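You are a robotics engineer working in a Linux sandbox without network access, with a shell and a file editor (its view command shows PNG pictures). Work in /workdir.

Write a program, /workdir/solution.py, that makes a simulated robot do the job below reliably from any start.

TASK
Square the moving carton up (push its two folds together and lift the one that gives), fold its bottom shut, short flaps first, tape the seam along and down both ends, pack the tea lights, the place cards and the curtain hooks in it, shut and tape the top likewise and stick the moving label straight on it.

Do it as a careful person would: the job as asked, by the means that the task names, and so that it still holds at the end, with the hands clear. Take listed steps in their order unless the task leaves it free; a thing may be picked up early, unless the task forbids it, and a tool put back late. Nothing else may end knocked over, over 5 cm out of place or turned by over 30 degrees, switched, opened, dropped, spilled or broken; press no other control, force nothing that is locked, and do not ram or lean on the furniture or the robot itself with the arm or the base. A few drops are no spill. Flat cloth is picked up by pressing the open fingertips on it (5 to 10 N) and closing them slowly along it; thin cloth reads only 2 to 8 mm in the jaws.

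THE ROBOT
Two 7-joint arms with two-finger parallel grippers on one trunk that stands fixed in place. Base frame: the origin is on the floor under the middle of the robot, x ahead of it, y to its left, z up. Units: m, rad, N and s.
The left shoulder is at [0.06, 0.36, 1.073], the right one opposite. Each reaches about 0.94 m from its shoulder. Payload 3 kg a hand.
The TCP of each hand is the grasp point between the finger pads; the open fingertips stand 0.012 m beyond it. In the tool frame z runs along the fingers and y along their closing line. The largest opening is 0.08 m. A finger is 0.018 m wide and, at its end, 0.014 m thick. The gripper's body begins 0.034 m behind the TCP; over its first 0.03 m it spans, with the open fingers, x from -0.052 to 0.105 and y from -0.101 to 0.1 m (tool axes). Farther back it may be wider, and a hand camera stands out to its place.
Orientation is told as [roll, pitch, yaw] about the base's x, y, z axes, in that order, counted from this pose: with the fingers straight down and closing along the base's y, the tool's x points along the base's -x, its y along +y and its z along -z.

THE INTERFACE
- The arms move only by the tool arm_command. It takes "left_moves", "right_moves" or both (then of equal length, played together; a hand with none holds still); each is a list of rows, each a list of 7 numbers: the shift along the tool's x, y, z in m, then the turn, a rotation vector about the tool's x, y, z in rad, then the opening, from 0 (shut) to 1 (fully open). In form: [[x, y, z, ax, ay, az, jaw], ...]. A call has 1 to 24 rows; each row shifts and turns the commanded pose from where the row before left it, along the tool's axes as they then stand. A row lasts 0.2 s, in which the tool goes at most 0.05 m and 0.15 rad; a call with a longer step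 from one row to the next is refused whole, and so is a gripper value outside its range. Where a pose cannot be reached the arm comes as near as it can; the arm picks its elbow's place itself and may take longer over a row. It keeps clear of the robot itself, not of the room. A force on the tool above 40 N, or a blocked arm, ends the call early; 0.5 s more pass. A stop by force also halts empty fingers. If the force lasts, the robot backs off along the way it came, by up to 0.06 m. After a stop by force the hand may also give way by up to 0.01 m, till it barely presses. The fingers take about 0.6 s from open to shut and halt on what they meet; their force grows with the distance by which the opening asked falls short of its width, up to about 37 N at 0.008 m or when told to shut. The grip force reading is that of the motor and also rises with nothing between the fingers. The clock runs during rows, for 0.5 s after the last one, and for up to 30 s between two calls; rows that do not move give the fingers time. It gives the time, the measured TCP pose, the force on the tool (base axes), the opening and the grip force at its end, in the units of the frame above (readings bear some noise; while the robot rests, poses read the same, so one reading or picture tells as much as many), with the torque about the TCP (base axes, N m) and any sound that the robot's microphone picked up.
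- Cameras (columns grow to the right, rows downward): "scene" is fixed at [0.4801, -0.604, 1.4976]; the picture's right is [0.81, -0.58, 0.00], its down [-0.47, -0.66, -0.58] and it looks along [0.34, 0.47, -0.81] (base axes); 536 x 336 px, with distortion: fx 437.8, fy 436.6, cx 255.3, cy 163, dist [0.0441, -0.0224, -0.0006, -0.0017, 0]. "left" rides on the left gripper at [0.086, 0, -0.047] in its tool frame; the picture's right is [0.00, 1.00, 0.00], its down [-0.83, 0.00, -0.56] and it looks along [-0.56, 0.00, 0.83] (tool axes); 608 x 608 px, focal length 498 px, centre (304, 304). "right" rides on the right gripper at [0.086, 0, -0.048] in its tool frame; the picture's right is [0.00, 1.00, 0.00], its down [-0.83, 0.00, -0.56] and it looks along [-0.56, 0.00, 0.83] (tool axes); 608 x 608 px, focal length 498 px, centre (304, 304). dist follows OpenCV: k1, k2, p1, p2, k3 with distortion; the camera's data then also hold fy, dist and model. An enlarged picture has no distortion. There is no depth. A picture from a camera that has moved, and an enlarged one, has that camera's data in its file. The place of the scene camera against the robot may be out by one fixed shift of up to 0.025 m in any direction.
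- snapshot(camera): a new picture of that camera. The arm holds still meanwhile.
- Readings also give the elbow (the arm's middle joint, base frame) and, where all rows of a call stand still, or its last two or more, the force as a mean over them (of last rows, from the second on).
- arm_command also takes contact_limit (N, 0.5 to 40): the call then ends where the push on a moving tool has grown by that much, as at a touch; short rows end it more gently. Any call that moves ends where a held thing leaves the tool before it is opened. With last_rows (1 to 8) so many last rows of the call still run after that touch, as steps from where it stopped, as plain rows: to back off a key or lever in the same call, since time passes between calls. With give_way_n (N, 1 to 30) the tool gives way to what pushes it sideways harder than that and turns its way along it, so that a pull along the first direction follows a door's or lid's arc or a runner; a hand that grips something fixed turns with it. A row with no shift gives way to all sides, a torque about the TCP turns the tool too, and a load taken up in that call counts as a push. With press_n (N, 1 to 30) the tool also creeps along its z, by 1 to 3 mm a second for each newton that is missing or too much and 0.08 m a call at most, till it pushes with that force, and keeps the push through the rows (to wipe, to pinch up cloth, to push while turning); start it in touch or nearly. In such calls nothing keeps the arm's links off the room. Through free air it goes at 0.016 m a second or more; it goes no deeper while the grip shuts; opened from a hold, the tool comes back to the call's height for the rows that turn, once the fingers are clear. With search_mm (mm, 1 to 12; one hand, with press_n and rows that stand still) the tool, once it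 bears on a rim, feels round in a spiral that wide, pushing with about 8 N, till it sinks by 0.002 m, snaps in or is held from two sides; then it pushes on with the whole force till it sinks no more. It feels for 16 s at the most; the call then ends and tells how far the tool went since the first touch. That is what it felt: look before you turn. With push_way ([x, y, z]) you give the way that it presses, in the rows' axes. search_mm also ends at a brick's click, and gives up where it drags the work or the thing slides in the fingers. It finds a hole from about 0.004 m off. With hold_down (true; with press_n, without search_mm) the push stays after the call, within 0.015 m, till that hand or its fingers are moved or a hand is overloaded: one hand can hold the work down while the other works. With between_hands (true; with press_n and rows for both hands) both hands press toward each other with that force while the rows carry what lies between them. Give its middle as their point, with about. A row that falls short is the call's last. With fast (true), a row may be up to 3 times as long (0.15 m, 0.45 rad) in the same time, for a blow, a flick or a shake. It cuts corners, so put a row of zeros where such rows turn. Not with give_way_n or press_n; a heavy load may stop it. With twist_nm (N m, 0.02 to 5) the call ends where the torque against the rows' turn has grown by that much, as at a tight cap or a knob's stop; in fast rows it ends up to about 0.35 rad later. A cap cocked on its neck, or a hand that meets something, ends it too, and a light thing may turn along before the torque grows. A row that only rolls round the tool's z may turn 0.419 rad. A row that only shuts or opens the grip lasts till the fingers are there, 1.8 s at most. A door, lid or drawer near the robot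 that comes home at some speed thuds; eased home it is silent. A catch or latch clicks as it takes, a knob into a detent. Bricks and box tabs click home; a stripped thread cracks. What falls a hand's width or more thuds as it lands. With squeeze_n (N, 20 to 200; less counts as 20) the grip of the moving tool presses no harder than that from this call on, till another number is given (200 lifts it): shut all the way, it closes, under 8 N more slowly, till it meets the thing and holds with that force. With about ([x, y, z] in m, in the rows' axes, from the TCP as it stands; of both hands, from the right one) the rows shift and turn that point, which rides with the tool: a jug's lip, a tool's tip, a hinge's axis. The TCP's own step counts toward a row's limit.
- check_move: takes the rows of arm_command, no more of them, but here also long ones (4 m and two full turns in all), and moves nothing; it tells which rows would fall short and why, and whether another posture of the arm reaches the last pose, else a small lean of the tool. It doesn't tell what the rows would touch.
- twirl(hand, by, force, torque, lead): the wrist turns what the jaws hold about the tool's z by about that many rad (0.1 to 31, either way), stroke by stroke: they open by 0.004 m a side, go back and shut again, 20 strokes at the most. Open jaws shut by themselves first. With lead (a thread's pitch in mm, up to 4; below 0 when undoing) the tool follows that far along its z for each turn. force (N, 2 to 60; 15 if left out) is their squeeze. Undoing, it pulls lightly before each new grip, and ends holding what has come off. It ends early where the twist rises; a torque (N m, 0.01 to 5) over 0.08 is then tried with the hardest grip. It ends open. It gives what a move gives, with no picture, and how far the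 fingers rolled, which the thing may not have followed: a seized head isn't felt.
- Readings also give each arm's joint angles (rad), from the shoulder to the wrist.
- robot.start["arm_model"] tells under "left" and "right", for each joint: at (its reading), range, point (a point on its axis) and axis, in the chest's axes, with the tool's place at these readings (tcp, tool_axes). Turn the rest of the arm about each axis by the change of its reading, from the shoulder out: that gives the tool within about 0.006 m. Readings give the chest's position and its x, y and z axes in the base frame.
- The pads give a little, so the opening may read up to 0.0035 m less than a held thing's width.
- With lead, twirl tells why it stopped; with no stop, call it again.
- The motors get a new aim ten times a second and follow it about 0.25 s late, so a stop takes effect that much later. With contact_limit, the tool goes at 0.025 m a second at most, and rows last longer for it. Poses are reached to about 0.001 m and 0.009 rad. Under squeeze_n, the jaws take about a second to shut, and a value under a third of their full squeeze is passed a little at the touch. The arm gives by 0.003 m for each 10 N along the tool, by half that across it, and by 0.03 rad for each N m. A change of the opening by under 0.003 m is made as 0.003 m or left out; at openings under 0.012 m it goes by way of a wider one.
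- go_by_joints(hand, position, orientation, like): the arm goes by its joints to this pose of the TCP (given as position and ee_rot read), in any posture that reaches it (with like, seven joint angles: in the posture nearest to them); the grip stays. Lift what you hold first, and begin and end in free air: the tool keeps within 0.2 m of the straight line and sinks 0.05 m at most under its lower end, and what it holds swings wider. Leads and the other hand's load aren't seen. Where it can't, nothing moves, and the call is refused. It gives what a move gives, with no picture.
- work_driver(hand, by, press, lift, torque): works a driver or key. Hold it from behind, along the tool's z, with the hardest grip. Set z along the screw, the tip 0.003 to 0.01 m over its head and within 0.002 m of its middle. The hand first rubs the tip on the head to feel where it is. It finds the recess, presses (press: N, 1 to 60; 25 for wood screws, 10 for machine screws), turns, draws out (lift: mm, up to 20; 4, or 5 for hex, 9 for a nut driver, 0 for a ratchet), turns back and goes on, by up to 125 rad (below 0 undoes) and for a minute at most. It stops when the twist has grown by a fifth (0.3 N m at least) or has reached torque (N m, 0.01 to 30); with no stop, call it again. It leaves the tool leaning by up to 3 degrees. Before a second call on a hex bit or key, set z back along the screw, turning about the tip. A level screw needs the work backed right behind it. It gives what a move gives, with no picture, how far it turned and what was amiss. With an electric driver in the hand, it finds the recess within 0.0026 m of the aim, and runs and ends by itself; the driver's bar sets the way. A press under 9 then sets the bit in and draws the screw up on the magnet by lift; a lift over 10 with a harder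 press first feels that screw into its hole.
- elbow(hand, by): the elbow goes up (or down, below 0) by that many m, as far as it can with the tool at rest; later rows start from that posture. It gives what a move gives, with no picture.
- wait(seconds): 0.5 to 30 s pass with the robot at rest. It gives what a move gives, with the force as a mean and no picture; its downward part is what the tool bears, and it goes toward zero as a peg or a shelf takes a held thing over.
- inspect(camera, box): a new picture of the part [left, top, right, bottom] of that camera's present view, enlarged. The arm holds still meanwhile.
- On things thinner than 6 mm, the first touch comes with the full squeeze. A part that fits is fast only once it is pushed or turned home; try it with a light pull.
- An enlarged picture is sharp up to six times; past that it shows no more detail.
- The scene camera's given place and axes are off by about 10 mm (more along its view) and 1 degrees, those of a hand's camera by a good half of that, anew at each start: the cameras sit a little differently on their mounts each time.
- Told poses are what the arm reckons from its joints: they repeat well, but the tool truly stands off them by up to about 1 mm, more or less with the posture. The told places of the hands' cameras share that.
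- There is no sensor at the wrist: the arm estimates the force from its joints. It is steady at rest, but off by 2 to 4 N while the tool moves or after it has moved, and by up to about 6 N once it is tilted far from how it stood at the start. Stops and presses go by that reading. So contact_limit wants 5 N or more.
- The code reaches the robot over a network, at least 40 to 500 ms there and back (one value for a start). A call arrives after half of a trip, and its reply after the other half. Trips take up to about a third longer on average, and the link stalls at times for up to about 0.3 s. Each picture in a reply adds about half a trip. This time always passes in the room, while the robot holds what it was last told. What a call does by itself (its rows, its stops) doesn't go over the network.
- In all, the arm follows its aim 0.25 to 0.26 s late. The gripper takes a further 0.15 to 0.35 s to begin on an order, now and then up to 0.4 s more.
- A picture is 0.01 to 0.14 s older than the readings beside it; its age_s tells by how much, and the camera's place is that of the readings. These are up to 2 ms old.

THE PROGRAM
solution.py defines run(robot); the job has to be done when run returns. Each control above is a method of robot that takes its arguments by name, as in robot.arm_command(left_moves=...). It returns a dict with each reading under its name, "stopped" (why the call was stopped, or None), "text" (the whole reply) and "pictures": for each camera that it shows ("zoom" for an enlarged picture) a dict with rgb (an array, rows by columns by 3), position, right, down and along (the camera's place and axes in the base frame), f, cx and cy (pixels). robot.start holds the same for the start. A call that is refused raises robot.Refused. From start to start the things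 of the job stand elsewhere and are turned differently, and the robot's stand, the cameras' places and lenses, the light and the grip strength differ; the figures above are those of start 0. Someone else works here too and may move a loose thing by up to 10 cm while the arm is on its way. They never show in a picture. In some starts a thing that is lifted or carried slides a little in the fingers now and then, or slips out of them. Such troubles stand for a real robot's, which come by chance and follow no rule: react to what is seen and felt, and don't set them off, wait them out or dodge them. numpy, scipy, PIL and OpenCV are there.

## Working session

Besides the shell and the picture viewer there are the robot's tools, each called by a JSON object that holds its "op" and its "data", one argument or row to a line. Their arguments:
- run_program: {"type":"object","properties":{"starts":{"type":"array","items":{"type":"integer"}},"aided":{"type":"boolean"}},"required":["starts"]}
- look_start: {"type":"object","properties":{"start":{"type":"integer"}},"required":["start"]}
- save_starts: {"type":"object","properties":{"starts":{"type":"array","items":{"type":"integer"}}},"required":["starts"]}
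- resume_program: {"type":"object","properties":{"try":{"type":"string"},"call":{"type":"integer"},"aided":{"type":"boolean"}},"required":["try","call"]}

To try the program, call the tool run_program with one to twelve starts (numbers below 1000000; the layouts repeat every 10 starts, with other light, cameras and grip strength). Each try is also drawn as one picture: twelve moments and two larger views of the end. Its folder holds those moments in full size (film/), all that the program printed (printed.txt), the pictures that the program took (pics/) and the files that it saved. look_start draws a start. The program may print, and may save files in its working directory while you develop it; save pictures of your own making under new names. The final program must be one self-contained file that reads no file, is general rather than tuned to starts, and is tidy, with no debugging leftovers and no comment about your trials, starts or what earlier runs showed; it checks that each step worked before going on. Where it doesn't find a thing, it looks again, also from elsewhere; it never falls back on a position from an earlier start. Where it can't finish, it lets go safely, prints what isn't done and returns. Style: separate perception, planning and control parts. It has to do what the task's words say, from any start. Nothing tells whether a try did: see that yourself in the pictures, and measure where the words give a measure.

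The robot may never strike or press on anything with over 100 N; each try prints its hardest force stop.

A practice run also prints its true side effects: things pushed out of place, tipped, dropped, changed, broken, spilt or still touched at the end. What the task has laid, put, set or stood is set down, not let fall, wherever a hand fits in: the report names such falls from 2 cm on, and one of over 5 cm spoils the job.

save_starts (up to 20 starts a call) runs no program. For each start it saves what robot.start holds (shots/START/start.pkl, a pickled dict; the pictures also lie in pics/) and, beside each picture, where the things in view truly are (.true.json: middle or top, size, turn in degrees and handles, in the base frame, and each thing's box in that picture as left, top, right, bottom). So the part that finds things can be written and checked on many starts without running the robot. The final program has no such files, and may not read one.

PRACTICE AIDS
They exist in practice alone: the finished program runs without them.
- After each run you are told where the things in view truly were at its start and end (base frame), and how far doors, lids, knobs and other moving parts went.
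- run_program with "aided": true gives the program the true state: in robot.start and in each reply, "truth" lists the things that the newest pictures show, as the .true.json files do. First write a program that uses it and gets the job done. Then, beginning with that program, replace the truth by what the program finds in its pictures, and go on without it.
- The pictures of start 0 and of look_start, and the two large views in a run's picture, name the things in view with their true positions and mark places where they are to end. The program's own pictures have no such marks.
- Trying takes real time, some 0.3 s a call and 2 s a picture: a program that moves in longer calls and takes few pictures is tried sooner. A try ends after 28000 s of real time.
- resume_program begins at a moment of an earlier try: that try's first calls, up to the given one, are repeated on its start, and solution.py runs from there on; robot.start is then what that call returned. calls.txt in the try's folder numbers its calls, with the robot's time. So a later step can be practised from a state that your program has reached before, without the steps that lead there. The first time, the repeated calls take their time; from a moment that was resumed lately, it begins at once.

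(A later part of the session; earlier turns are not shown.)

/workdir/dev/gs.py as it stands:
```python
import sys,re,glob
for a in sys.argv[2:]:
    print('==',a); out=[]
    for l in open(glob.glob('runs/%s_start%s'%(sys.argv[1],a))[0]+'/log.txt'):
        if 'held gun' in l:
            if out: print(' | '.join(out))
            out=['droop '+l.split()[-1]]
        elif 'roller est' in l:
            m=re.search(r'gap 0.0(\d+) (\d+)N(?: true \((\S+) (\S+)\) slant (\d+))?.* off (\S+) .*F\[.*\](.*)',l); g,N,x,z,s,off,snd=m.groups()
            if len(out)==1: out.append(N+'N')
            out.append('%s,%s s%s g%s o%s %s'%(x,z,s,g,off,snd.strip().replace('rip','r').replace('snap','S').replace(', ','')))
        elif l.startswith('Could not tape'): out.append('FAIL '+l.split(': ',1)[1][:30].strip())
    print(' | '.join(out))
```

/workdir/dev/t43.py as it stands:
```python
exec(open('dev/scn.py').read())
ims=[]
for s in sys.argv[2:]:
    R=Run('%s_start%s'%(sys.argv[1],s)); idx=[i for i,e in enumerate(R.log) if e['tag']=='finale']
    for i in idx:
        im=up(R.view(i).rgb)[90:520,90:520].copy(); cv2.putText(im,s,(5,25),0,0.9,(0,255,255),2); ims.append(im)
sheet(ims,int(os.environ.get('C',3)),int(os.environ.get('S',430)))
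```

{"op": "run_program", "data": {
  "starts": [41,78,33,94,26,57,59,70],
  "aided": true
}}

```text
start 41: the program ran to its end; ended at 1175 s after 474 calls; force stops 0; side effects: none; picture: runs/112_start41/film.png
truly, at the start (base frame, m): moving carton middle [0.736, -0.14, 0.742], turned -93.0 degrees; tea lights middle [0.671, 0.054, 0.77], turned -6.0 degrees; moving carton inside top [0.692, -0.137, 0.823], turned -93.0 degrees; place cards middle [0.646, 0.173, 0.764], turned -92.0 degrees; curtain hooks middle [0.732, 0.171, 0.766], turned -83.0 degrees; moving label middle [0.864, 0.126, 0.824], turned -88.0 degrees; black felt board middle [0.783, 0.133, 0.744], turned -88.0 degrees; moving carton back bottom flap middle [0.636, -0.295, 0.751], turned to 0.0 degrees (shut 90.0, open 0.0); moving carton back wall middle [0.728, -0.3, 0.751], turned to 178.0 degrees (shut 90.0, open 0.0); label feeder middle [0.889, 0.127, 0.786], turned -88.0 degrees; moving carton left bottom flap middle [0.65, -0.105, 0.748], turned to 0.0 degrees (shut 90.0, open 0.0); moving carton front bottom flap middle [0.645, -0.135, 0.742], turned to 0.0 degrees (shut 90.0, open 0.0); moving carton left wall middle [0.738, -0.11, 0.748], turned to 2.0 degrees (shut 90.0, open 0.0); moving carton back top flap middle [0.819, -0.304, 0.751], turned to 0.0 degrees (shut 90.0, open 0.0); moving carton left top flap middle [0.825, -0.114, 0.748], turned to 0.0 degrees (shut 90.0, open 0.0)
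truly, at the end (base frame, m): moving carton middle [0.66, -0.142, 0.792], turned 0.0 degrees; moving label middle [0.662, -0.184, 0.845], turned -89.0 degrees; moving carton back top flap middle [0.655, -0.265, 0.843], turned to 90.0 degrees (shut 90.0, open 0.0); moving carton left top flap middle [0.587, -0.226, 0.839], turned to 89.9 degrees (shut 90.0, open 0.0); moving carton front top flap middle [0.66, -0.183, 0.843], turned to 90.2 degrees (shut 90.0, open 0.0)
truly, parts that move: moving carton back bottom flap turns from 90 (shut) to 0 (open) degrees: 0 at the start, -4.3 to 90.3 on the way, 90 at the end; moving carton back wall turns from 90 (shut) to 0 (open) degrees: 178 at the start, 45 to 178 on the way, 88.1 at the end; moving carton left bottom flap turns from 90 (shut) to 0 (open) degrees: 0 at the start, 0 to 98 on the way, 89.7 at the end; moving carton front bottom flap turns from 90 (shut) to 0 (open) degrees: 0 at the start, -0.3 to 90.3 on the way, 90 at the end; moving carton left wall turns from 90 (shut) to 0 (open) degrees: 2 at the start, 2 to 135 on the way, 91.9 at the end; moving carton back top flap turns from 90 (shut) to 0 (open) degrees: 0 at the start, -60.3 to 90.3 on the way, 90 at the end; moving carton left top flap turns from 90 (shut) to 0 (open) degrees: 0 at the start, 0 to 97.2 on the way, 89.9 at the end; moving carton front top flap turns from 90 (shut) to 0 (open) degrees: 0 at the start, -58.1 to 90.3 on the way, 90.2 at the end
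OK | Could not pack the tea lights: something is in the way of the hand

start 78: the program ran to its end; ended at 1096 s after 466 calls; force stops 0; side effects: none; picture: runs/112_start78/film.png
truly, at the start (base frame, m): moving carton middle [0.71, -0.219, 0.742], turned -95.0 degrees; tea lights middle [0.635, 0.021, 0.77], turned -7.0 degrees; moving carton inside top [0.666, -0.215, 0.823], turned -95.0 degrees; place cards middle [0.614, 0.14, 0.764], turned -93.0 degrees; curtain hooks middle [0.699, 0.136, 0.766], turned -84.0 degrees; moving label middle [0.83, 0.088, 0.824], turned -89.0 degrees; moving carton front bottom flap middle [0.619, -0.211, 0.742], turned to 0.0 degrees (shut 90.0, open 0.0); moving carton left bottom flap middle [0.626, -0.181, 0.748], turned to 0.0 degrees (shut 90.0, open 0.0); moving carton back bottom flap middle [0.606, -0.37, 0.751], turned to 0.0 degrees (shut 90.0, open 0.0); moving carton left wall middle [0.713, -0.188, 0.748], turned to 2.0 degrees (shut 90.0, open 0.0); moving carton back wall middle [0.697, -0.378, 0.751], turned to 178.0 degrees (shut 90.0, open 0.0); moving carton left top flap middle [0.8, -0.196, 0.748], turned to 0.0 degrees (shut 90.0, open 0.0); moving carton front top flap middle [0.801, -0.226, 0.742], turned to 0.0 degrees (shut 90.0, open 0.0); moving carton back top flap middle [0.788, -0.386, 0.751], turned to 0.0 degrees (shut 90.0, open 0.0); black felt board middle [0.749, 0.097, 0.744], turned -89.0 degrees; label feeder middle [0.856, 0.088, 0.786], turned -89.0 degrees
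truly, at the end (base frame, m): moving carton middle [0.651, -0.141, 0.792], turned 0.0 degrees; moving label middle [0.656, -0.183, 0.845], turned -90.0 degrees; moving carton back top flap middle [0.656, -0.264, 0.843], turned to 90.0 degrees (shut 90.0, open 0.0); moving carton front top flap middle [0.651, -0.182, 0.843], turned to 90.2 degrees (shut 90.0, open 0.0); moving carton left top flap middle [0.582, -0.221, 0.839], turned to 89.9 degrees (shut 90.0, open 0.0)
truly, parts that move: moving carton front bottom flap turns from 90 (shut) to 0 (open) degrees: 0 at the start, -0.7 to 90.3 on the way, 90 at the end; moving carton left bottom flap turns from 90 (shut) to 0 (open) degrees: 0 at the start, 0 to 98.7 on the way, 89.7 at the end; moving carton back bottom flap turns from 90 (shut) to 0 (open) degrees: 0 at the start, -5.5 to 90.3 on the way, 90 at the end; moving carton left wall turns from 90 (shut) to 0 (open) degrees: 2 at the start, 2 to 135 on the way, 87.7 at the end; moving carton back wall turns from 90 (shut) to 0 (open) degrees: 178 at the start, 45 to 178 on the way, 92.3 at the end; moving carton left top flap turns from 90 (shut) to 0 (open) degrees: 0 at the start, 0 to 98.2 on the way, 89.9 at the end; moving carton front top flap turns from 90 (shut) to 0 (open) degrees: 0 at the start, -59.5 to 90.3 on the way, 90.2 at the end; moving carton back top flap turns from 90 (shut) to 0 (open) degrees: 0 at the start, -60 to 90.3 on the way, 90 at the end
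OK | Could not pack the curtain hooks: the fingers missed the curtain hooks

start 33: the program ran to its end; ended at 1203 s after 474 calls; force stops 0; side effects: none; picture: runs/112_start33/film.png
truly, at the start (base frame, m): moving carton middle [0.714, -0.177, 0.742], turned -83.0 degrees; tea lights middle [0.664, 0.078, 0.77], turned -12.0 degrees; moving carton inside top [0.67, -0.183, 0.823], turned -83.0 degrees; place cards middle [0.652, 0.199, 0.764], turned -98.0 degrees; curtain hooks middle [0.736, 0.189, 0.766], turned -89.0 degrees; moving label middle [0.863, 0.13, 0.824], turned -94.0 degrees; black felt board middle [0.784, 0.145, 0.744], turned -94.0 degrees; moving carton front bottom flap middle [0.624, -0.188, 0.742], turned to 0.0 degrees (shut 90.0, open 0.0); moving carton left bottom flap middle [0.624, -0.158, 0.748], turned to 0.0 degrees (shut 90.0, open 0.0); moving carton back bottom flap middle [0.642, -0.347, 0.751], turned to 0.0 degrees (shut 90.0, open 0.0); moving carton right bottom flap middle [0.65, -0.376, 0.745], turned to -0.0 degrees (shut 90.0, open 0.0); moving carton left wall middle [0.711, -0.147, 0.748], turned to 2.0 degrees (shut 90.0, open 0.0); label feeder middle [0.889, 0.128, 0.786], turned -94.0 degrees; moving carton back wall middle [0.733, -0.336, 0.751], turned to 178.0 degrees (shut 90.0, open 0.0); moving carton right wall middle [0.737, -0.366, 0.745], turned to 2.0 degrees (shut 90.0, open 0.0); moving carton left top flap middle [0.798, -0.137, 0.748], turned to 0.0 degrees (shut 90.0, open 0.0)
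truly, at the end (base frame, m): moving carton middle [0.66, -0.141, 0.792], turned -1.0 degrees; moving label middle [0.661, -0.185, 0.845], turned -91.0 degrees; moving carton back top flap middle [0.653, -0.264, 0.843], turned to 90.0 degrees (shut 90.0, open 0.0); moving carton left top flap middle [0.585, -0.223, 0.839], turned to 89.9 degrees (shut 90.0, open 0.0); moving carton front top flap middle [0.659, -0.182, 0.843], turned to 90.2 degrees (shut 90.0, open 0.0)
truly, parts that move: moving carton front bottom flap turns from 90 (shut) to 0 (open) degrees: 0 at the start, 0 to 90.3 on the way, 90 at the end; moving carton left bottom flap turns from 90 (shut) to 0 (open) degrees: 0 at the start, 0 to 97.6 on the way, 89.7 at the end; moving carton back bottom flap turns from 90 (shut) to 0 (open) degrees: 0 at the start, -4.3 to 90.3 on the way, 90 at the end; moving carton right bottom flap turns from 90 (shut) to 0 (open) degrees: -0 at the start, -0 to 97.3 on the way, 89.7 at the end; moving carton left wall turns from 90 (shut) to 0 (open) degrees: 2 at the start, 2 to 135 on the way, 92 at the end; moving carton back wall turns from 90 (shut) to 0 (open) degrees: 178 at the start, 45 to 178 on the way, 88 at the end; moving carton right wall turns from 90 (shut) to 0 (open) degrees: 2 at the start, 2 to 135 on the way, 92 at the end; moving carton left top flap turns from 90 (shut) to 0 (open) degrees: 0 at the start, 0 to 97.2 on the way, 89.9 at the end
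OK | Could not pack the place cards: something is in the way of the hand

start 94: the program ran to its end; ended at 1231 s after 467 calls; force stops 0; side effects: none; picture: runs/112_start94/film.png
truly, at the start (base frame, m): moving carton middle [0.797, -0.275, 0.742], turned -94.0 degrees; tea lights middle [0.705, -0.086, 0.77], turned -3.0 degrees; moving carton inside top [0.752, -0.272, 0.823], turned -94.0 degrees; place cards middle [0.674, 0.031, 0.764], turned -89.0 degrees; curtain hooks middle [0.759, 0.034, 0.766], turned -80.0 degrees; moving label middle [0.893, -0.003, 0.824], turned -85.0 degrees; moving carton back bottom flap middle [0.695, -0.428, 0.751], turned to 0.0 degrees (shut 90.0, open 0.0); moving carton right bottom flap middle [0.697, -0.459, 0.745], turned to -0.0 degrees (shut 90.0, open 0.0); moving carton front bottom flap middle [0.705, -0.269, 0.742], turned to 0.0 degrees (shut 90.0, open 0.0); moving carton left bottom flap middle [0.711, -0.239, 0.748], turned to 0.0 degrees (shut 90.0, open 0.0)
truly, at the end (base frame, m): moving carton middle [0.679, -0.202, 0.792], turned -3.0 degrees; moving label middle [0.681, -0.244, 0.845], turned -93.0 degrees; moving carton back top flap middle [0.673, -0.325, 0.843], turned to 90.0 degrees (shut 90.0, open 0.0); moving carton front top flap middle [0.677, -0.243, 0.843], turned to 90.2 degrees (shut 90.0, open 0.0); moving carton left top flap middle [0.604, -0.28, 0.839], turned to 89.9 degrees (shut 90.0, open 0.0)
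truly, parts that move: moving carton back bottom flap turns from 90 (shut) to 0 (open) degrees: 0 at the start, -3.7 to 90.3 on the way, 90 at the end; moving carton right bottom flap turns from 90 (shut) to 0 (open) degrees: -0 at the start, -0 to 97.2 on the way, 89.7 at the end; moving carton front bottom flap turns from 90 (shut) to 0 (open) degrees: 0 at the start, -0.7 to 90.3 on the way, 90 at the end; moving carton left bottom flap turns from 90 (shut) to 0 (open) degrees: 0 at the start, 0 to 97.6 on the way, 89.7 at the end; moving carton left wall turns from 90 (shut) to 0 (open) degrees: 2 at the start, 2 to 135 on the way, 89.9 at the end; moving carton back wall turns from 90 (shut) to 0 (open) degrees: 178 at the start, 45 to 178 on the way, 90.1 at the end; moving carton back top flap turns from 90 (shut) to 0 (open) degrees: 0 at the start, -59.2 to 90.3 on the way, 90 at the end; moving carton front top flap turns from 90 (shut) to 0 (open) degrees: 0 at the start, -58.7 to 90.3 on the way, 90.2 at the end
OK

start 26: the program ran to its end; ended at 1169 s after 505 calls; force stops 0; side effects: none; picture: runs/112_start26/film.png
truly, at the start (base frame, m): moving carton middle [0.717, -0.151, 0.742], turned -67.0 degrees; tea lights middle [0.668, 0.057, 0.77], turned -5.0 degrees; moving carton inside top [0.676, -0.168, 0.823], turned -67.0 degrees; place cards middle [0.642, 0.176, 0.764], turned -91.0 degrees; curtain hooks middle [0.727, 0.175, 0.766], turned -82.0 degrees; moving label middle [0.859, 0.132, 0.824], turned -87.0 degrees; moving carton left bottom flap middle [0.625, -0.156, 0.748], turned to 0.0 degrees (shut 90.0, open 0.0); moving carton front bottom flap middle [0.633, -0.186, 0.742], turned to 0.0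 degrees (shut 90.0, open 0.0); moving carton left wall middle [0.706, -0.123, 0.748], turned to 2.0 degrees (shut 90.0, open 0.0); moving carton back bottom flap middle [0.694, -0.333, 0.751], turned to 0.0 degrees (shut 90.0, open 0.0); black felt board middle [0.779, 0.138, 0.744], turned -87.0 degrees; moving carton right bottom flap middle [0.71, -0.36, 0.745], turned to -0.0 degrees (shut 90.0, open 0.0); moving carton back wall middle [0.779, -0.298, 0.751], turned to 178.0 degrees (shut 90.0, open 0.0); moving carton left top flap middle [0.787, -0.089, 0.748], turned to 0.0 degrees (shut 90.0, open 0.0); moving carton front top flap middle [0.802, -0.116, 0.742], turned to 0.0 degrees (shut 90.0, open 0.0); moving carton right wall middle [0.79, -0.326, 0.745], turned to 2.0 degrees (shut 90.0, open 0.0)
truly, at the end (base frame, m): moving carton middle [0.661, -0.14, 0.792], turned -2.0 degrees; moving label middle [0.663, -0.183, 0.845], turned -91.0 degrees; moving carton back top flap middle [0.657, -0.263, 0.843], turned to 90.0 degrees (shut 90.0, open 0.0); moving carton front top flap middle [0.66, -0.181, 0.843], turned to 90.2 degrees (shut 90.0, open 0.0); moving carton left top flap middle [0.587, -0.22, 0.839], turned to 89.9 degrees (shut 90.0, open 0.0)
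truly, parts that move: moving carton left bottom flap turns from 90 (shut) to 0 (open) degrees: 0 at the start, 0 to 98.3 on the way, 89.7 at the end; moving carton front bottom flap turns from 90 (shut) to 0 (open) degrees: 0 at the start, -0.1 to 90.3 on the way, 90 at the end; moving carton left wall turns from 90 (shut) to 0 (open) degrees: 2 at the start, 2 to 135 on the way, 89.9 at the end; moving carton back bottom flap turns from 90 (shut) to 0 (open) degrees: 0 at the start, -4.4 to 90.3 on the way, 90 at the end; moving carton right bottom flap turns from 90 (shut) to 0 (open) degrees: -0 at the start, -0 to 97.3 on the way, 89.7 at the end; moving carton back wall turns from 90 (shut) to 0 (open) degrees: 178 at the start, 45 to 178 on the way, 90.1 at the end; moving carton left top flap turns from 90 (shut) to 0 (open) degrees: 0 at the start, 0 to 96.8 on the way, 89.9 at the end; moving carton front top flap turns from 90 (shut) to 0 (open) degrees: 0 at the start, -58.7 to 90.3 on the way, 90.2 at the end
OK | Could not pack the place cards: the fingers missed the place cards | Could not pack the curtain hooks: the arm stopped: stopped in row 5 (right hand): the held

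start 57: the program ran to its end; ended at 1273 s after 505 calls; force stops 0; side effects: none; picture: runs/112_start57/film.png
truly, at the start (base frame, m): moving carton middle [0.733, -0.238, 0.742], turned -98.0 degrees; tea lights middle [0.66, -0.034, 0.77], turned -4.0 degrees; moving carton inside top [0.689, -0.232, 0.823], turned -98.0 degrees; place cards middle [0.632, 0.084, 0.764], turned -90.0 degrees; curtain hooks middle [0.718, 0.085, 0.766], turned -81.0 degrees; moving label middle [0.851, 0.044, 0.824], turned -86.0 degrees; moving carton back bottom flap middle [0.621, -0.383, 0.751], turned to 0.0 degrees (shut 90.0, open 0.0); moving carton front bottom flap middle [0.643, -0.225, 0.742], turned to 0.0 degrees (shut 90.0, open 0.0); moving carton left bottom flap middle [0.651, -0.196, 0.748], turned to 0.0 degrees (shut 90.0, open 0.0); moving carton back wall middle [0.711, -0.396, 0.751], turned to 178.0 degrees (shut 90.0, open 0.0); black felt board middle [0.77, 0.049, 0.744], turned -86.0 degrees; moving carton left wall middle [0.737, -0.208, 0.748], turned to 2.0 degrees (shut 90.0, open 0.0); moving carton back top flap middle [0.802, -0.409, 0.751], turned to 0.0 degrees (shut 90.0, open 0.0)
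truly, at the end (base frame, m): moving carton middle [0.644, -0.181, 0.792], turned -5.0 degrees; moving label middle [0.645, -0.223, 0.845], turned -95.0 degrees; moving carton back top flap middle [0.634, -0.303, 0.843], turned to 90.0 degrees (shut 90.0, open 0.0); moving carton left top flap middle [0.567, -0.256, 0.839], turned to 89.9 degrees (shut 90.0, open 0.0); moving carton front top flap middle [0.641, -0.221, 0.843], turned to 90.2 degrees (shut 90.0, open 0.0)
truly, parts that move: moving carton back bottom flap turns from 90 (shut) to 0 (open) degrees: 0 at the start, -5.9 to 90.3 on the way, 90 at the end; moving carton front bottom flap turns from 90 (shut) to 0 (open) degrees: 0 at the start, 0 to 90.3 on the way, 90 at the end; moving carton left bottom flap turns from 90 (shut) to 0 (open) degrees: 0 at the start, 0 to 97.3 on the way, 89.7 at the end; moving carton back wall turns from 90 (shut) to 0 (open) degrees: 178 at the start, 45 to 178 on the way, 90 at the end; moving carton left wall turns from 90 (shut) to 0 (open) degrees: 2 at the start, 2 to 135 on the way, 90 at the end; moving carton back top flap turns from 90 (shut) to 0 (open) degrees: 0 at the start, -59.9 to 90.3 on the way, 90 at the end; moving carton left top flap turns from 90 (shut) to 0 (open) degrees: 0 at the start, 0 to 97 on the way, 89.9 at the end; moving carton front top flap turns from 90 (shut) to 0 (open) degrees: 0 at the start, -58.2 to 90.3 on the way, 90.2 at the end
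OK | Could not pack the curtain hooks: the arm stopped: stopped in row 10 (left hand): the held | Could not pack the curtain hooks: the arm stopped: stopped in row 8 (right hand): the held

start 59: the program ran to its end; ended at 1101 s after 445 calls; force stops 0; side effects: none; picture: runs/112_start59/film.png
truly, at the start (base frame, m): moving carton middle [0.725, -0.131, 0.742], turned -89.0 degrees; tea lights middle [0.657, 0.054, 0.77], turned -5.0 degrees; moving carton inside top [0.68, -0.131, 0.823], turned -89.0 degrees; place cards middle [0.631, 0.172, 0.764], turned -91.0 degrees; curtain hooks middle [0.716, 0.172, 0.766], turned -82.0 degrees; moving label middle [0.848, 0.129, 0.824], turned -87.0 degrees; moving carton back bottom flap middle [0.637, -0.292, 0.751], turned to 0.0 degrees (shut 90.0, open 0.0); moving carton front bottom flap middle [0.633, -0.132, 0.742], turned to 0.0 degrees (shut 90.0, open 0.0); moving carton left bottom flap middle [0.637, -0.102, 0.748], turned to 0.0 degrees (shut 90.0, open 0.0); moving carton right bottom flap middle [0.641, -0.322, 0.745], turned to -0.0 degrees (shut 90.0, open 0.0); moving carton back wall middle [0.728, -0.29, 0.751], turned to 178.0 degrees (shut 90.0, open 0.0); moving carton left wall middle [0.724, -0.1, 0.748], turned to 2.0 degrees (shut 90.0, open 0.0); moving carton right wall middle [0.728, -0.321, 0.745], turned to 2.0 degrees (shut 90.0, open 0.0); moving carton back top flap middle [0.819, -0.289, 0.751], turned to 0.0 degrees (shut 90.0, open 0.0); moving carton left top flap middle [0.812, -0.099, 0.748], turned to 0.0 degrees (shut 90.0, open 0.0); moving carton front top flap middle [0.816, -0.129, 0.742], turned to 0.0 degrees (shut 90.0, open 0.0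)
truly, at the end (base frame, m): moving carton middle [0.66, -0.144, 0.792], turned 0.0 degrees; moving label middle [0.663, -0.185, 0.845], turned -90.0 degrees; moving carton back top flap middle [0.655, -0.267, 0.843], turned to 90.0 degrees (shut 90.0, open 0.0); moving carton left top flap middle [0.586, -0.227, 0.839], turned to 89.9 degrees (shut 90.0, open 0.0); moving carton front top flap middle [0.66, -0.185, 0.843], turned to 90.2 degrees (shut 90.0, open 0.0)
truly, parts that move: moving carton back bottom flap turns from 90 (shut) to 0 (open) degrees: 0 at the start, -4.4 to 90.3 on the way, 90 at the end; moving carton front bottom flap turns from 90 (shut) to 0 (open) degrees: 0 at the start, -0.3 to 90.3 on the way, 90 at the end; moving carton left bottom flap turns from 90 (shut) to 0 (open) degrees: 0 at the start, 0 to 98.1 on the way, 89.7 at the end; moving carton right bottom flap turns from 90 (shut) to 0 (open) degrees: -0 at the start, -0 to 97.6 on the way, 89.7 at the end; moving carton back wall turns from 90 (shut) to 0 (open) degrees: 178 at the start, 45 to 178 on the way, 88.2 at the end; moving carton left wall turns from 90 (shut) to 0 (open) degrees: 2 at the start, 2 to 135 on the way, 91.8 at the end; moving carton right wall turns from 90 (shut) to 0 (open) degrees: 2 at the start, 2 to 135 on the way, 91.8 at the end; moving carton back top flap turns from 90 (shut) to 0 (open) degrees: 0 at the start, -59.7 to 90.3 on the way, 90 at the end
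OK

start 70: the program ran to its end; ended at 1123 s after 445 calls; force stops 0; side effects: none; picture: runs/112_start70/film.png
truly, at the start (base frame, m): moving carton middle [0.738, -0.127, 0.742], turned -94.0 degrees; tea lights middle [0.657, 0.07, 0.77], turned -7.0 degrees; moving carton inside top [0.693, -0.124, 0.823], turned -94.0 degrees; place cards middle [0.636, 0.19, 0.764], turned -93.0 degrees; curtain hooks middle [0.721, 0.186, 0.766], turned -84.0 degrees; moving label middle [0.851, 0.138, 0.824], turned -89.0 degrees; moving carton back bottom flap middle [0.637, -0.281, 0.751], turned to 0.0 degrees (shut 90.0, open 0.0); moving carton front bottom flap middle [0.647, -0.121, 0.742], turned to 0.0 degrees (shut 90.0, open 0.0); moving carton left bottom flap middle [0.652, -0.091, 0.748], turned to 0.0 degrees (shut 90.0, open 0.0); moving carton right bottom flap middle [0.639, -0.311, 0.745], turned to -0.0 degrees (shut 90.0, open 0.0); moving carton back wall middle [0.728, -0.286, 0.751], turned to 178.0 degrees (shut 90.0, open 0.0); moving carton left wall middle [0.74, -0.097, 0.748], turned to 2.0 degrees (shut 90.0, open 0.0); moving carton back top flap middle [0.819, -0.292, 0.751], turned to 0.0 degrees (shut 90.0, open 0.0); moving carton left top flap middle [0.827, -0.102, 0.748], turned to 0.0 degrees (shut 90.0, open 0.0); moving carton front top flap middle [0.829, -0.132, 0.742], turned to 0.0 degrees (shut 90.0, open 0.0); black felt board middle [0.771, 0.147, 0.744], turned -89.0 degrees
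truly, at the end (base frame, m): moving carton middle [0.66, -0.142, 0.792], turned 0.0 degrees; moving label middle [0.661, -0.184, 0.845], turned -90.0 degrees; moving carton back top flap middle [0.654, -0.265, 0.843], turned to 90.0 degrees (shut 90.0, open 0.0); moving carton left top flap middle [0.586, -0.225, 0.839], turned to 89.9 degrees (shut 90.0, open 0.0); moving carton front top flap middle [0.66, -0.182, 0.843], turned to 90.2 degrees (shut 90.0, open 0.0)
truly, parts that move: moving carton back bottom flap turns from 90 (shut) to 0 (open) degrees: 0 at the start, -5.6 to 90.3 on the way, 90 at the end; moving carton front bottom flap turns from 90 (shut) to 0 (open) degrees: 0 at the start, -0.2 to 90.3 on the way, 90 at the end; moving carton left bottom flap turns from 90 (shut) to 0 (open) degrees: 0 at the start, 0 to 97.2 on the way, 89.7 at the end; moving carton right bottom flap turns from 90 (shut) to 0 (open) degrees: -0 at the start, -0 to 97.3 on the way, 89.7 at the end; moving carton back wall turns from 90 (shut) to 0 (open) degrees: 178 at the start, 45 to 178 on the way, 88.1 at the end; moving carton left wall turns from 90 (shut) to 0 (open) degrees: 2 at the start, 2 to 135 on the way, 91.9 at the end; moving carton back top flap turns from 90 (shut) to 0 (open) degrees: 0 at the start, -59 to 90.3 on the way, 90 at the end; moving carton left top flap turns from 90 (shut) to 0 (open) degrees: 0 at the start, 0 to 97.2 on the way, 89.9 at the end
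OK
```

```bash
cd /workdir; export OMP_NUM_THREADS=1 OPENBLAS_NUM_THREADS=1; python3 dev/gs.py 112 41 78 33 94 26 57 59 70 | sed 's/ o[-0-9.]*//g' | cut -c1-420; C=4 S=330 python3 dev/t43.py 112 41 78 33 94 26 57 59 70
```

```text
== 41
droop -6.0 | 22N | 123,-46 s82 g226 r | 124,-46 s81 g302  | 123,1 s73 g307 rr | 74,14 s62 g266 rr | 29,14 s62 g262 rr | -19,14 s63 g260 r | -85,13 s59 g240 rrrr | -133,-12 s35 g222 r | -125,-55 s34 g301 rr
droop -6.0 | 22N | 125,-45 s82 g226 r | 125,-46 s81 g294  | 123,3 s73 g302 rrr | 66,13 s65 g254 r | 17,13 s66 g252 rr | -27,13 s66 g252 r | -94,12 s61 g234 rrrr | -134,-9 s34 g221  | -124,-53 s32 g288 rrSr
== 78
droop -6.1 | 21N | 126,-47 s82 g226 r | 125,-46 s81 g304  | 125,1 s73 g313 rr | 75,13 s62 g264 rr | 29,13 s63 g264 r | -16,13 s63 g264 rr | -83,13 s58 g242 rrr | -135,-14 s35 g226 r | -123,-56 s33 g301 rr
droop -6.4 | 21N | 126,-47 s82 g226 r | 126,-47 s81 g304  | 124,2 s73 g310 rrr | 74,13 s63 g264 r | 28,13 s63 g264 rr | -19,13 s64 g260 r | -86,13 s59 g239 rrrr | -135,-14 s35 g223 r | -123,-55 s33 g301 rrSr
== 33
droop -6.0 | 24N | 125,-47 s82 g227 r | 124,-47 s81 g278  | 123,0 s73 g282 rr | 71,13 s63 g266 rr | 27,13 s63 g262 rr | -19,14 s63 g262 r | -86,14 s58 g243 rrrr | -134,-12 s34 g221 r | -126,-57 s33 g278 rr
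droop -0.9 | 24N | 124,-47 s82 g224 r | 123,-46 s82 g275  | 122,1 s74 g282 rrr | 66,13 s64 g256 r | 18,13 s65 g253 rr | -26,13 s65 g253 r | -88,13 s59 g237 rrr | -134,-12 s34 g221 r | -125,-56 s33 g278 rrSr
== 94
droop 0.3 | 44N | 120,-46 s83 g218 r | 120,-45 s82 g218  | 117,1 s75 g218 rr | 36,14 s74 g218 rrr | -11,14 s74 g218 rr | -53,13 s74 g218 r | -102,13 s64 g218 rrr | -132,-9 s34 g218  | -123,-55 s31 g222 rr
droop -0.2 | 44N | 122,-45 s83 g218 r | 121,-45 s82 g218  | 120,1 s74 g222 rr | 35,12 s74 g218 rrr | -11,13 s74 g218 rr | -56,13 s74 g218 r | -103,13 s64 g218 rrr | -134,-9 s34 g218  | -124,-54 s31 g222 rrSr
== 26
droop -0.3 | 25N | 125,-46 s82 g223 r | 122,-45 s82 g267  | 124,2 s73 g273 rr | 68,14 s64 g258 rrr | 24,14 s64 g256 rr | -25,14 s65 g254 rr | -90,13 s60 g235 rrr | -136,-12 s35 g223 r | -124,-53 s32 g269 rr
droop -0.1 | 25N | 124,-45 s82 g223 r | 123,-45 s82 g273  | 119,3 s74 g275 rrr | 66,13 s65 g256 rr | 21,13 s65 g252 r | -25,13 s65 g252 rr | -93,12 s61 g235 rrr | -133,-10 s34 g221 r | -124,-54 s32 g273 rrSr
== 57
droop -0.6 | 29N | 122,-46 s83 g221 r | 121,-46 s82 g241  | 121,1 s74 g245 rr | 59,13 s67 g247 rrr | 11,13 s67 g243 rr | -33,13 s67 g243 r | -88,14 s59 g236 rrr | -132,-10 s34 g221 r | -126,-59 s33 g248 rr
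droop -0.1 | 29N | 125,-46 s82 g223 r | 123,-46 s81 g243  | 119,2 s74 g247 rrr | 49,13 s70 g235 rrr | -2,12 s72 g228 r | -46,12 s72 g226 rr | -96,13 s62 g224 rrr | -132,-8 s34 g219  | -126,-57 s33 g252 rrSr
== 59
droop -6.0 | 22N | 125,-46 s82 g223 r | 125,-46 s81 g295  | 122,1 s74 g299 rr | 75,14 s62 g266 rr | 27,14 s63 g259 rr | -20,14 s64 g259 r | -87,14 s59 g238 rrr | -135,-13 s35 g223 r | -126,-56 s34 g295 rr
droop -6.1 | 22N | 123,-46 s82 g227 r | 123,-46 s82 g295  | 123,3 s73 g302 rrr | 72,13 s63 g259 r | 23,13 s64 g259 r | -23,13 s64 g259 rr | -88,13 s59 g238 rrr | -134,-12 s34 g223 r | -124,-55 s33 g292 rrSr
== 70
droop -0.1 | 36N | 124,-45 s82 g222 r | 123,-45 s82 g222  | 122,3 s74 g224 rrr | 37,13 s74 g222 rr | -9,13 s74 g220 rr | -53,13 s74 g220 r | -99,14 s63 g220 rrr | -134,-7 s34 g220  | -125,-55 s31 g224 rr
droop 0.1 | 36N | 123,-44 s82 g222 r | 122,-44 s82 g222  | 121,4 s74 g224 rrr | 34,13 s74 g220 rr | -11,13 s74 g220 r | -55,13 s74 g220 rr | -104,13 s64 g220 rr | -134,-8 s34 g220  | -122,-53 s30 g222 rrSr
```

View /workdir/v/a.png

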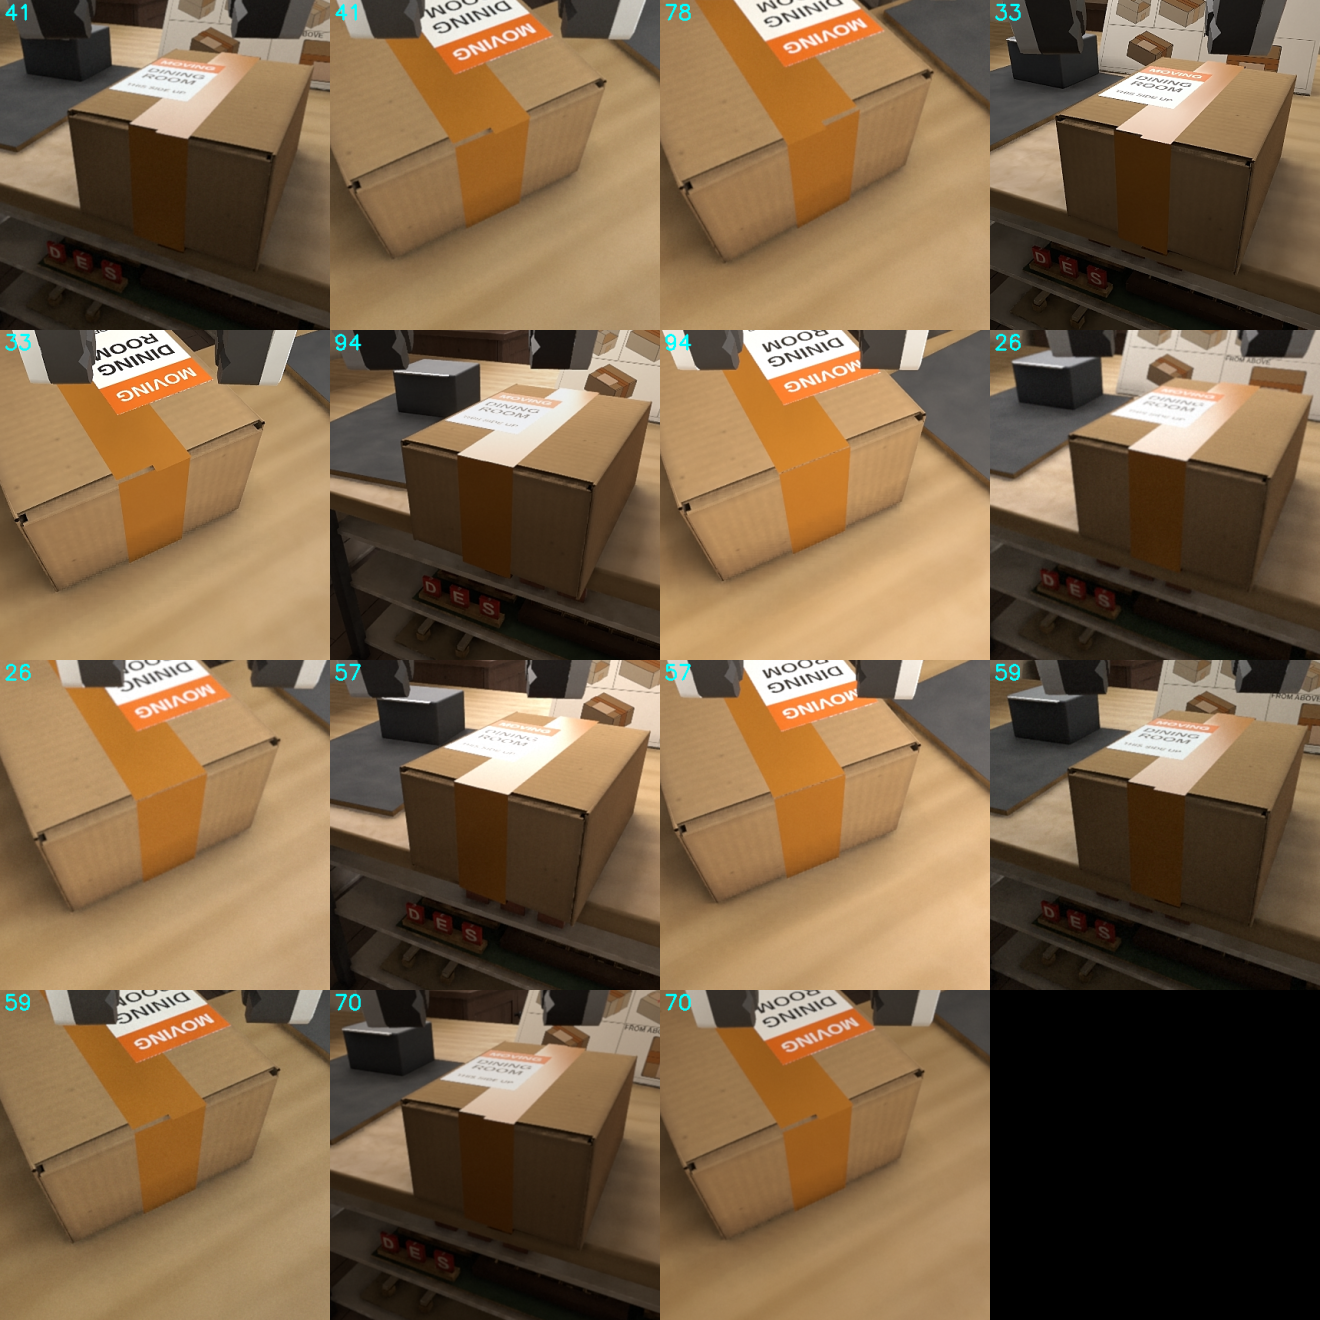

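```bash
cd /workdir; cp -r dev/src dev/src_112; cat dev/src/0a_geometry.py dev/src/1a_views.py
```

```text
"""Erect a moving carton, tape its bottom, pack it, tape its top and label it.

Parts: geometry, perception (what is where), planning (hand poses for each
step), control (arm motion) and the job, which looks, acts and checks in turn.
Lengths are in m and angles in degrees; poses are 4 x 4 matrices in the base frame.
"""
import itertools
from contextlib import suppress
from dataclasses import dataclass, replace
from functools import cached_property, lru_cache, partial

import cv2
import numpy as np
from numpy.linalg import inv, norm
from scipy.optimize import least_squares
from scipy.spatial.transform import Rotation


class Trouble(Exception):
    """A step did not go as planned."""


# ---------------------------------------------------------------------------
# Geometry
# ---------------------------------------------------------------------------

X, Y, Z = np.eye(3)
HANDS = ('left', 'right')
SIDE = {'left': 1, 'right': -1}


def sin(degrees):
    return np.sin(np.radians(degrees))


def cos(degrees):
    return np.cos(np.radians(degrees))


def wrap(degrees, period=360):
    return (degrees + period / 2) % period - period / 2


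def unit(vector):
    vector = np.asarray(vector, float)
    return vector / norm(vector, axis=-1, keepdims=True)


def frame(origin=(0, 0, 0), axes=np.eye(3)):
    pose = np.eye(4)
    pose[:3, :3], pose[:3, 3] = axes, origin
    return pose


def shift(x=0.0, y=0.0, z=0.0):
    return frame((x, y, z))


def rx(degrees):
    c, s = cos(degrees), sin(degrees)
    return frame(axes=[[1, 0, 0], [0, c, -s], [0, s, c]])


def ry(degrees):
    c, s = cos(degrees), sin(degrees)
    return frame(axes=[[c, 0, s], [0, 1, 0], [-s, 0, c]])


def rz(degrees):
    c, s = cos(degrees), sin(degrees)
    return frame(axes=[[c, -s, 0], [s, c, 0], [0, 0, 1]])


def nudge(change):
    """The pose for a shift (m) followed by a rotation vector (degrees)."""
    return frame(change[:3], cv2.Rodrigues(np.radians(change[3:6]))[0])


def apply(pose, points):
    points = np.asarray(points, float)
    return (points.reshape(-1, 3) @ pose[:3, :3].T + pose[:3, 3]).reshape(points.shape)


def place(pose):
    return pose[:3, 3].copy()


def heading(pose):
    return np.degrees(np.arctan2(pose[1, 0], pose[0, 0]))


def upside_down(pose):
    return pose[2, 2] < 0


def turn_between(first, second):
    """The rotation vector (rad, in the first pose's axes) that leads to the second."""
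    return Rotation.from_matrix(first[:3, :3].T @ second[:3, :3]).as_rotvec()


def apart(first, second):
    """The distance and the angle between two poses."""
    return norm(place(first) - place(second)), np.degrees(norm(turn_between(first, second)))


def between(first, second, share):
    turn = Rotation.from_rotvec(share * turn_between(first, second)).as_matrix()
    return frame(place(first) + share * (place(second) - place(first)), first[:3, :3] @ turn)


def pointing(along, camera_side):
    """Tool axes with the fingers along one direction and the camera toward the other."""
    z = unit(along)
    x = unit(camera_side - z * np.dot(camera_side, z))
    return frame(axes=np.column_stack([x, np.cross(z, x), z]))


def span(first, last, step):
    """Evenly spaced values from first to last, at most step apart."""
    return np.linspace(first, last, int(np.ceil(abs(last - first) / step - 1e-9)) + 1)


@dataclass
class Box:
    pose: np.ndarray
    size: tuple

    def distance(self, points):
        """How far each point lies outside the box (below 0 inside)."""
        beyond = np.abs(apply(inv(self.pose), points)) - np.array(self.size) / 2
        return norm(np.maximum(beyond, 0), axis=-1) + np.minimum(beyond.max(axis=-1), 0)

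    def corners(self):
        signs = np.array(list(itertools.product((-1, 1), repeat=3)))
        return apply(self.pose, signs * np.array(self.size) / 2)


def box_from(pose, x, y, z):
    """The box that covers these ranges in the axes of a pose."""
    ranges = np.array([x, y, z], float)
    return Box(pose @ frame(ranges.mean(axis=1)), tuple(np.abs(ranges[:, 1] - ranges[:, 0])))


# ---------------------------------------------------------------------------
# Perception: laying the edges of a model onto pictures
# ---------------------------------------------------------------------------

# Each colour as the logarithms of red and of blue against green, and the level of green.
PALETTE = {'teal': (-0.40, 0.03, 135), 'white': (0.04, -0.11, 215), 'yellow': (0.16, -0.85, 200),
           'dark': (0.04, -0.04, 80), 'brown': (0.24, -0.36, 135), 'red': (0.90, -0.15, 80), 'orange': (0.45, -0.70, 125)}


@lru_cache(maxsize=None)
def box_edges(size, step=0.004):
    """Points along the edges of a box, each with a second point a little farther along."""
    half, pairs = np.array(size) / 2, []
    for axis in range(3):
        count = min(int(size[axis] / step), 60)
        along = np.outer((np.arange(count) + 0.5) / max(count, 1) * 2 - 1, np.eye(3)[axis])
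        for signs in itertools.product((-1, 1), repeat=2):
            points = (np.insert(signs, axis, 0) + along) * half
            pairs.append(np.stack([points, points + 0.001 * np.eye(3)[axis]], axis=1))
    return np.vstack(pairs)


def ring(pose, radius):
    """The same for a circle round the z axis of a pose."""
    angles = np.linspace(0, 360, int(1600 * radius), endpoint=False)[:, None] + (0, 1)
    return apply(pose, np.stack([radius * cos(angles), radius * sin(angles), 0 * angles], axis=-1))


def line(first, last):
    """The same for a straight line."""
    points = np.linspace(first, last, max(2, round(norm(np.subtract(last, first)) / 0.004 + 0.1)))
    return np.stack([points, points + 0.001 * unit(points[-1] - points[0])], axis=1)


@dataclass
class Shape:
    """The edges that a thing shows, the boxes that may hide them, and points that have its colour."""

    edges: np.ndarray
    solids: list
    colour: str = None
    spots: np.ndarray = None

    @classmethod
    def of(cls, boxes, *lines, **paint):
        return cls(np.vstack([apply(box.pose, box_edges(box.size)) for box in boxes] + list(lines)), boxes, **paint)

    def at(self, pose):
        return Shape(apply(pose, self.edges), [Box(pose @ box.pose, box.size) for box in self.solids],
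                     self.colour, self.colour and apply(pose, self.spots))


class View:
    """A picture of a hand's camera, with the place that it was taken from."""

    DIRECTIONS = 12

    def __init__(self, picture, hand, hands, mount, scale=1.0):
        self.hand = hand
        self.rgb = cv2.resize(np.ascontiguousarray(picture['rgb'], np.uint8), None, fx=scale, fy=scale,
                              interpolation=cv2.INTER_AREA)
        self.f, self.centre = scale * picture['f'], scale * np.array([picture['cx'], picture['cy']]) - 0.5
        axes = np.column_stack([picture[name] for name in ('right', 'down', 'along')])
        self.told = frame(picture['position'], Rotation.from_matrix(axes).as_matrix())
        self.remount(mount)
        self.robot = [Box(box.pose, tuple(np.add(box.size, 0.006))) for state in hands.values()
                      for box in hand_boxes(*state) if box.distance(place(self.told)) > 0.02]
        self.tones = cv2.GaussianBlur(np.log(self.rgb.astype(np.float32) + 20), (0, 0), 0.7)
        self._edge_maps = {}

    def remount(self, mount):
        self.pose = self.told @ mount
        self.inverse = inv(self.pose)
        self.eye = place(self.pose)

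    def pixels(self, points):
        local = apply(self.inverse, points)
        return self.centre + self.f * local[..., :2] / np.maximum(local[..., 2:], 1e-3)

    def rays(self, pixels):
        """The directions of pixels, in the camera's axes."""
        return unit(np.insert((np.reshape(pixels, (-1, 2)) - self.centre) / self.f, 2, 1, axis=1))

    def clear_of(self, points, solids):
        """Which points have none of the solids before them."""
        clear = np.ones(len(points), bool)
        for box in solids:
            inverse, half = inv(box.pose), np.array(box.size)[:, None] / 2 - 0.00015
            start = apply(inverse, points[clear]).T
            way = apply(inverse, self.eye)[:, None] - start + 1e-12
            first, second = (-half - start) / way, (half - start) / way
            enter, leave = np.minimum(first, second).max(axis=0), np.maximum(first, second).min(axis=0)
            clear[clear] = np.maximum(enter, 0) >= np.minimum(leave, 1)
        return clear

    @cached_property
    def free(self):
        """The pixels that show no hand and are not at the picture's rim."""
        mask = np.zeros(self.rgb.shape[:2], np.uint8)
        mask[4:-4, 4:-4] = 1
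        for box in self.robot:
            points = apply(box.pose, box_edges(box.size)[:, 0])
            points = points[apply(self.inverse, points)[:, 2] > 0.02]
            if len(points):
                cv2.fillConvexPoly(mask, cv2.convexHull(self.pixels(points).astype(np.int32)), 0)
        return mask > 0

    def lookup(self, pixels):
        """The rows and columns of pixels; those outside the picture go to its rim."""
        columns, rows = np.moveaxis(np.clip(np.rint(pixels), 0, np.array(self.rgb.shape[1::-1]) - 1).astype(int), -1, 0)
        return rows, columns

    def sees(self, points, solids=()):
        """Which points lie in the picture with no solid and no hand before them."""
        seen = self.free[self.lookup(self.pixels(points))]
        seen[seen] = self.clear_of(points[seen], solids)
        return seen

    @cached_property
    def colours(self):
        """For each pixel the number of the nearest colour of the palette."""
        red, green, blue = np.moveaxis(np.log(cv2.GaussianBlur(self.rgb, (0, 0), 1.5).astype(np.float32) + 5), -1, 0)
        return np.argmin([(red - green - r) ** 2 + (blue - green - b) ** 2 + 0.2 * (green - float(np.log(level))) ** 2
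                          for r, b, level in PALETTE.values()], axis=0).astype(np.uint8)

    def coloured(self, points, colour):
        where = self.lookup(self.pixels(points))
        return (self.colours[where] == list(PALETTE).index(colour)) & self.free[where]

    def sample(self, image, pixels):
        pixels = np.asarray(pixels, np.float32)
        grid = pixels.reshape(len(pixels), -1, 2)
        values = cv2.remap(image, grid, None, cv2.INTER_LINEAR, borderMode=cv2.BORDER_REPLICATE)
        return values.reshape(*pixels.shape[:-1], -1)

    def edge_maps(self, blur):
        """For each direction, how much more plainly than by chance the pixels lie near an edge across it.

        To save memory, the maps hold hundredths in bytes, and the more blurred ones every second pixel.
        """
        if blur not in self._edge_maps:
            tones, every, maps = cv2.GaussianBlur(self.tones, (0, 0), 0.8), 1 if blur < 3 else 2, []
            gx, gy = (cv2.Sobel(tones, -1, *order) / 8 for order in ((1, 0), (0, 1)))
            xx, xy, yy = (np.einsum('ijk,ijk->ij', a, b) for a, b in ((gx, gx), (gx, gy), (gy, gy)))
            for angle in np.arange(self.DIRECTIONS) * 180 / self.DIRECTIONS:
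                c, s = float(cos(angle)), float(sin(angle))
                across = np.maximum(c * c * xx + 2 * c * s * xy + s * s * yy, 0)
                strength = np.maximum(np.sqrt(across) - 1.5 * np.sqrt(np.maximum(xx + yy - across, 0)) - 0.006, 0)
                plain = self.free * strength / (strength + 0.03)
                excess = (cv2.GaussianBlur(plain, (0, 0), blur) - cv2.blur(plain, (12 * blur + 1,) * 2)) * blur ** 0.5
                maps.append(np.rint(np.clip(100 * excess * self.free, -127, 127)[::every, ::every]).astype(np.int8))
            self._edge_maps[blur] = np.stack(maps), every
        return self._edge_maps[blur]

    def agreement(self, edges, blur):
        """How well each edge point lies on an edge of the picture."""
        (maps, every), pixels = self.edge_maps(blur), self.pixels(edges)
        along = pixels[..., 1, :] - pixels[..., 0, :]
        direction = np.rint(np.arctan2(-along[..., 0], along[..., 1]) * self.DIRECTIONS / np.pi).astype(int)
        rows, columns = self.lookup(pixels[..., 0, :] + (every - 1) / 2)
        return maps[direction % self.DIRECTIONS, rows // every, columns // every] / 100

    def nearest_edges(self, edges, reach):
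        """For each edge point a pixel on the picture's edge within reach, the way across it and its plainness."""
        pixels, ahead = self.pixels(edges).swapaxes(0, 1)
        along = unit(ahead - pixels + 1e-9)
        across, offsets = along[:, ::-1] * (1, -1), np.arange(-reach - 2, reach + 2.1, 0.5)
        tones = sum(self.sample(self.tones, (pixels + step * along)[:, None] + offsets[:, None] * across[:, None])
                    for step in (-2, -1, 0, 1, 2)) / 5
        slope = norm(tones[:, 2:] - tones[:, :-2], axis=-1)
        before, middle, after = slope[:, :-2], slope[:, 1:-1], slope[:, 2:]
        plainness = np.maximum(middle - 0.012, 0)
        plainness = (middle >= before) * (middle > after) * plainness / (plainness + 0.03)
        best = np.arange(len(edges)), np.argmax(plainness * np.exp(-(offsets[2:-2] / reach) ** 2), axis=1)
        fraction = (after - before)[best] / np.maximum((2 * middle - before - after)[best], 1e-6) / 4
        found = offsets[2:-2][best[1]] + np.clip(fraction, -0.25, 0.25)
        return pixels + found[:, None] * across, across, plainness[best]


def shown(view, shape, others):
    return view.sees(shape.edges[:, 0], [*shape.solids, *others])


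def changed(points, changes):
    """Points after each of some changes of pose, in portions."""
    for part in np.array_split(changes, len(changes) * points.size // 100000 + 1):
        moved = points.reshape(-1, 3) @ part[:, :3, :3].swapaxes(1, 2) + part[:, None, :3, 3]
        yield moved.reshape(len(part), *points.shape)


def cover(views, shape, changes):
    """How many of a shape's spots show its colour after each change of its pose."""
    return np.concatenate([sum(view.coloured(spots, shape.colour).sum(axis=1) for view in views)
                           for spots in changed(shape.spots, changes)])


def search(views, shape, changes, blur, count=120):
    """How well a shape's edges agree with the pictures after each change of its pose."""
    scores, edges = np.zeros(len(changes)), shape.edges[::len(shape.edges) // count + 1]
    for view in views:
        outer = edges[view.clear_of(edges[:, 0], shape.solids)]
        scores += np.concatenate([view.agreement(moved, blur).sum(axis=1) for moved in changed(outer, changes)])
    return scores


def slides(pose, reach, step, turn, turn_step):
    """Changes that slide a pose over the table and turn it about the vertical."""
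    spots = [spot for spot in itertools.product(span(-reach, reach, step), repeat=2) if np.hypot(*spot) < reach + step]
    turns = np.array([frame(place(pose)) @ rz(angle) @ frame(-place(pose)) for angle in span(-turn, turn, turn_step)])
    changes = np.repeat(turns[None], len(spots), axis=0)
    changes[:, :, :2, 3] += np.array(spots)[:, None]
    return changes.reshape(-1, 4, 4)


def slid(pose, values):
    """A pose shifted over the table and turned about the vertical."""
    return frame(place(pose) + (*values[:2], 0), rz(values[2])[:3, :3] @ pose[:3, :3])


def merit(views, shape, others, blur):
    """How well a shape agrees with the pictures; an edge that does not show counts against it."""
    return sum((view.agreement(shape.edges[shown(view, shape, others)], blur) - 0.1).sum() for view in views)


def support(views, shape, others):
    """The share of a shape's edges in view that the pictures bear out."""
    hits = []
    for view in views:
        edges = shape.edges[shown(view, shape, others)]
        if len(edges):
            found, _, plainness = view.nearest_edges(edges, 2)
            hits.extend(plainness * (norm(found - view.pixels(edges[:, 0]), axis=1) < 1.5))
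    return np.sum(hits) / (len(hits) + 20)


def refine(views, model, spread, others, reaches=(5, 3, 2, 2), start=None):
    """The values for which a model's edges lie best on those of the pictures.

    The model makes a shape from the values; the spread tells how far from 0 each is likely to be.
    """
    spread = np.array(spread, float)
    values = np.zeros(len(spread)) if start is None else start
    for reach in reaches:
        shape, pairs = model(values), []
        for view in views:
            seen = shown(view, shape, others)
            if seen.any():
                pairs.append((view, seen, *view.nearest_edges(shape.edges[seen], reach)))

        def misses(values):
            points = model(values).edges[:, 0]
            return np.concatenate([[]] + [((view.pixels(points[seen]) - found) * across).sum(axis=1)
                                          for view, seen, found, across, _ in pairs])

        miss, plainness = misses(values), np.concatenate([[]] + [pair[-1] for pair in pairs])
        slopes = np.column_stack([(misses(values + step) - miss) * 100 for step in np.diag(spread) / 100])
        step = np.zeros(len(values))
        for _ in range(8):
            weights = 0.1 * plainness / (1 + ((miss + slopes @ step) / (0.35 * reach)) ** 2)
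            step = -np.linalg.solve(slopes.T * weights @ slopes + np.eye(len(step)),
                                    slopes.T * weights @ miss + values / spread)
        values = values + step * spread
    return values
```

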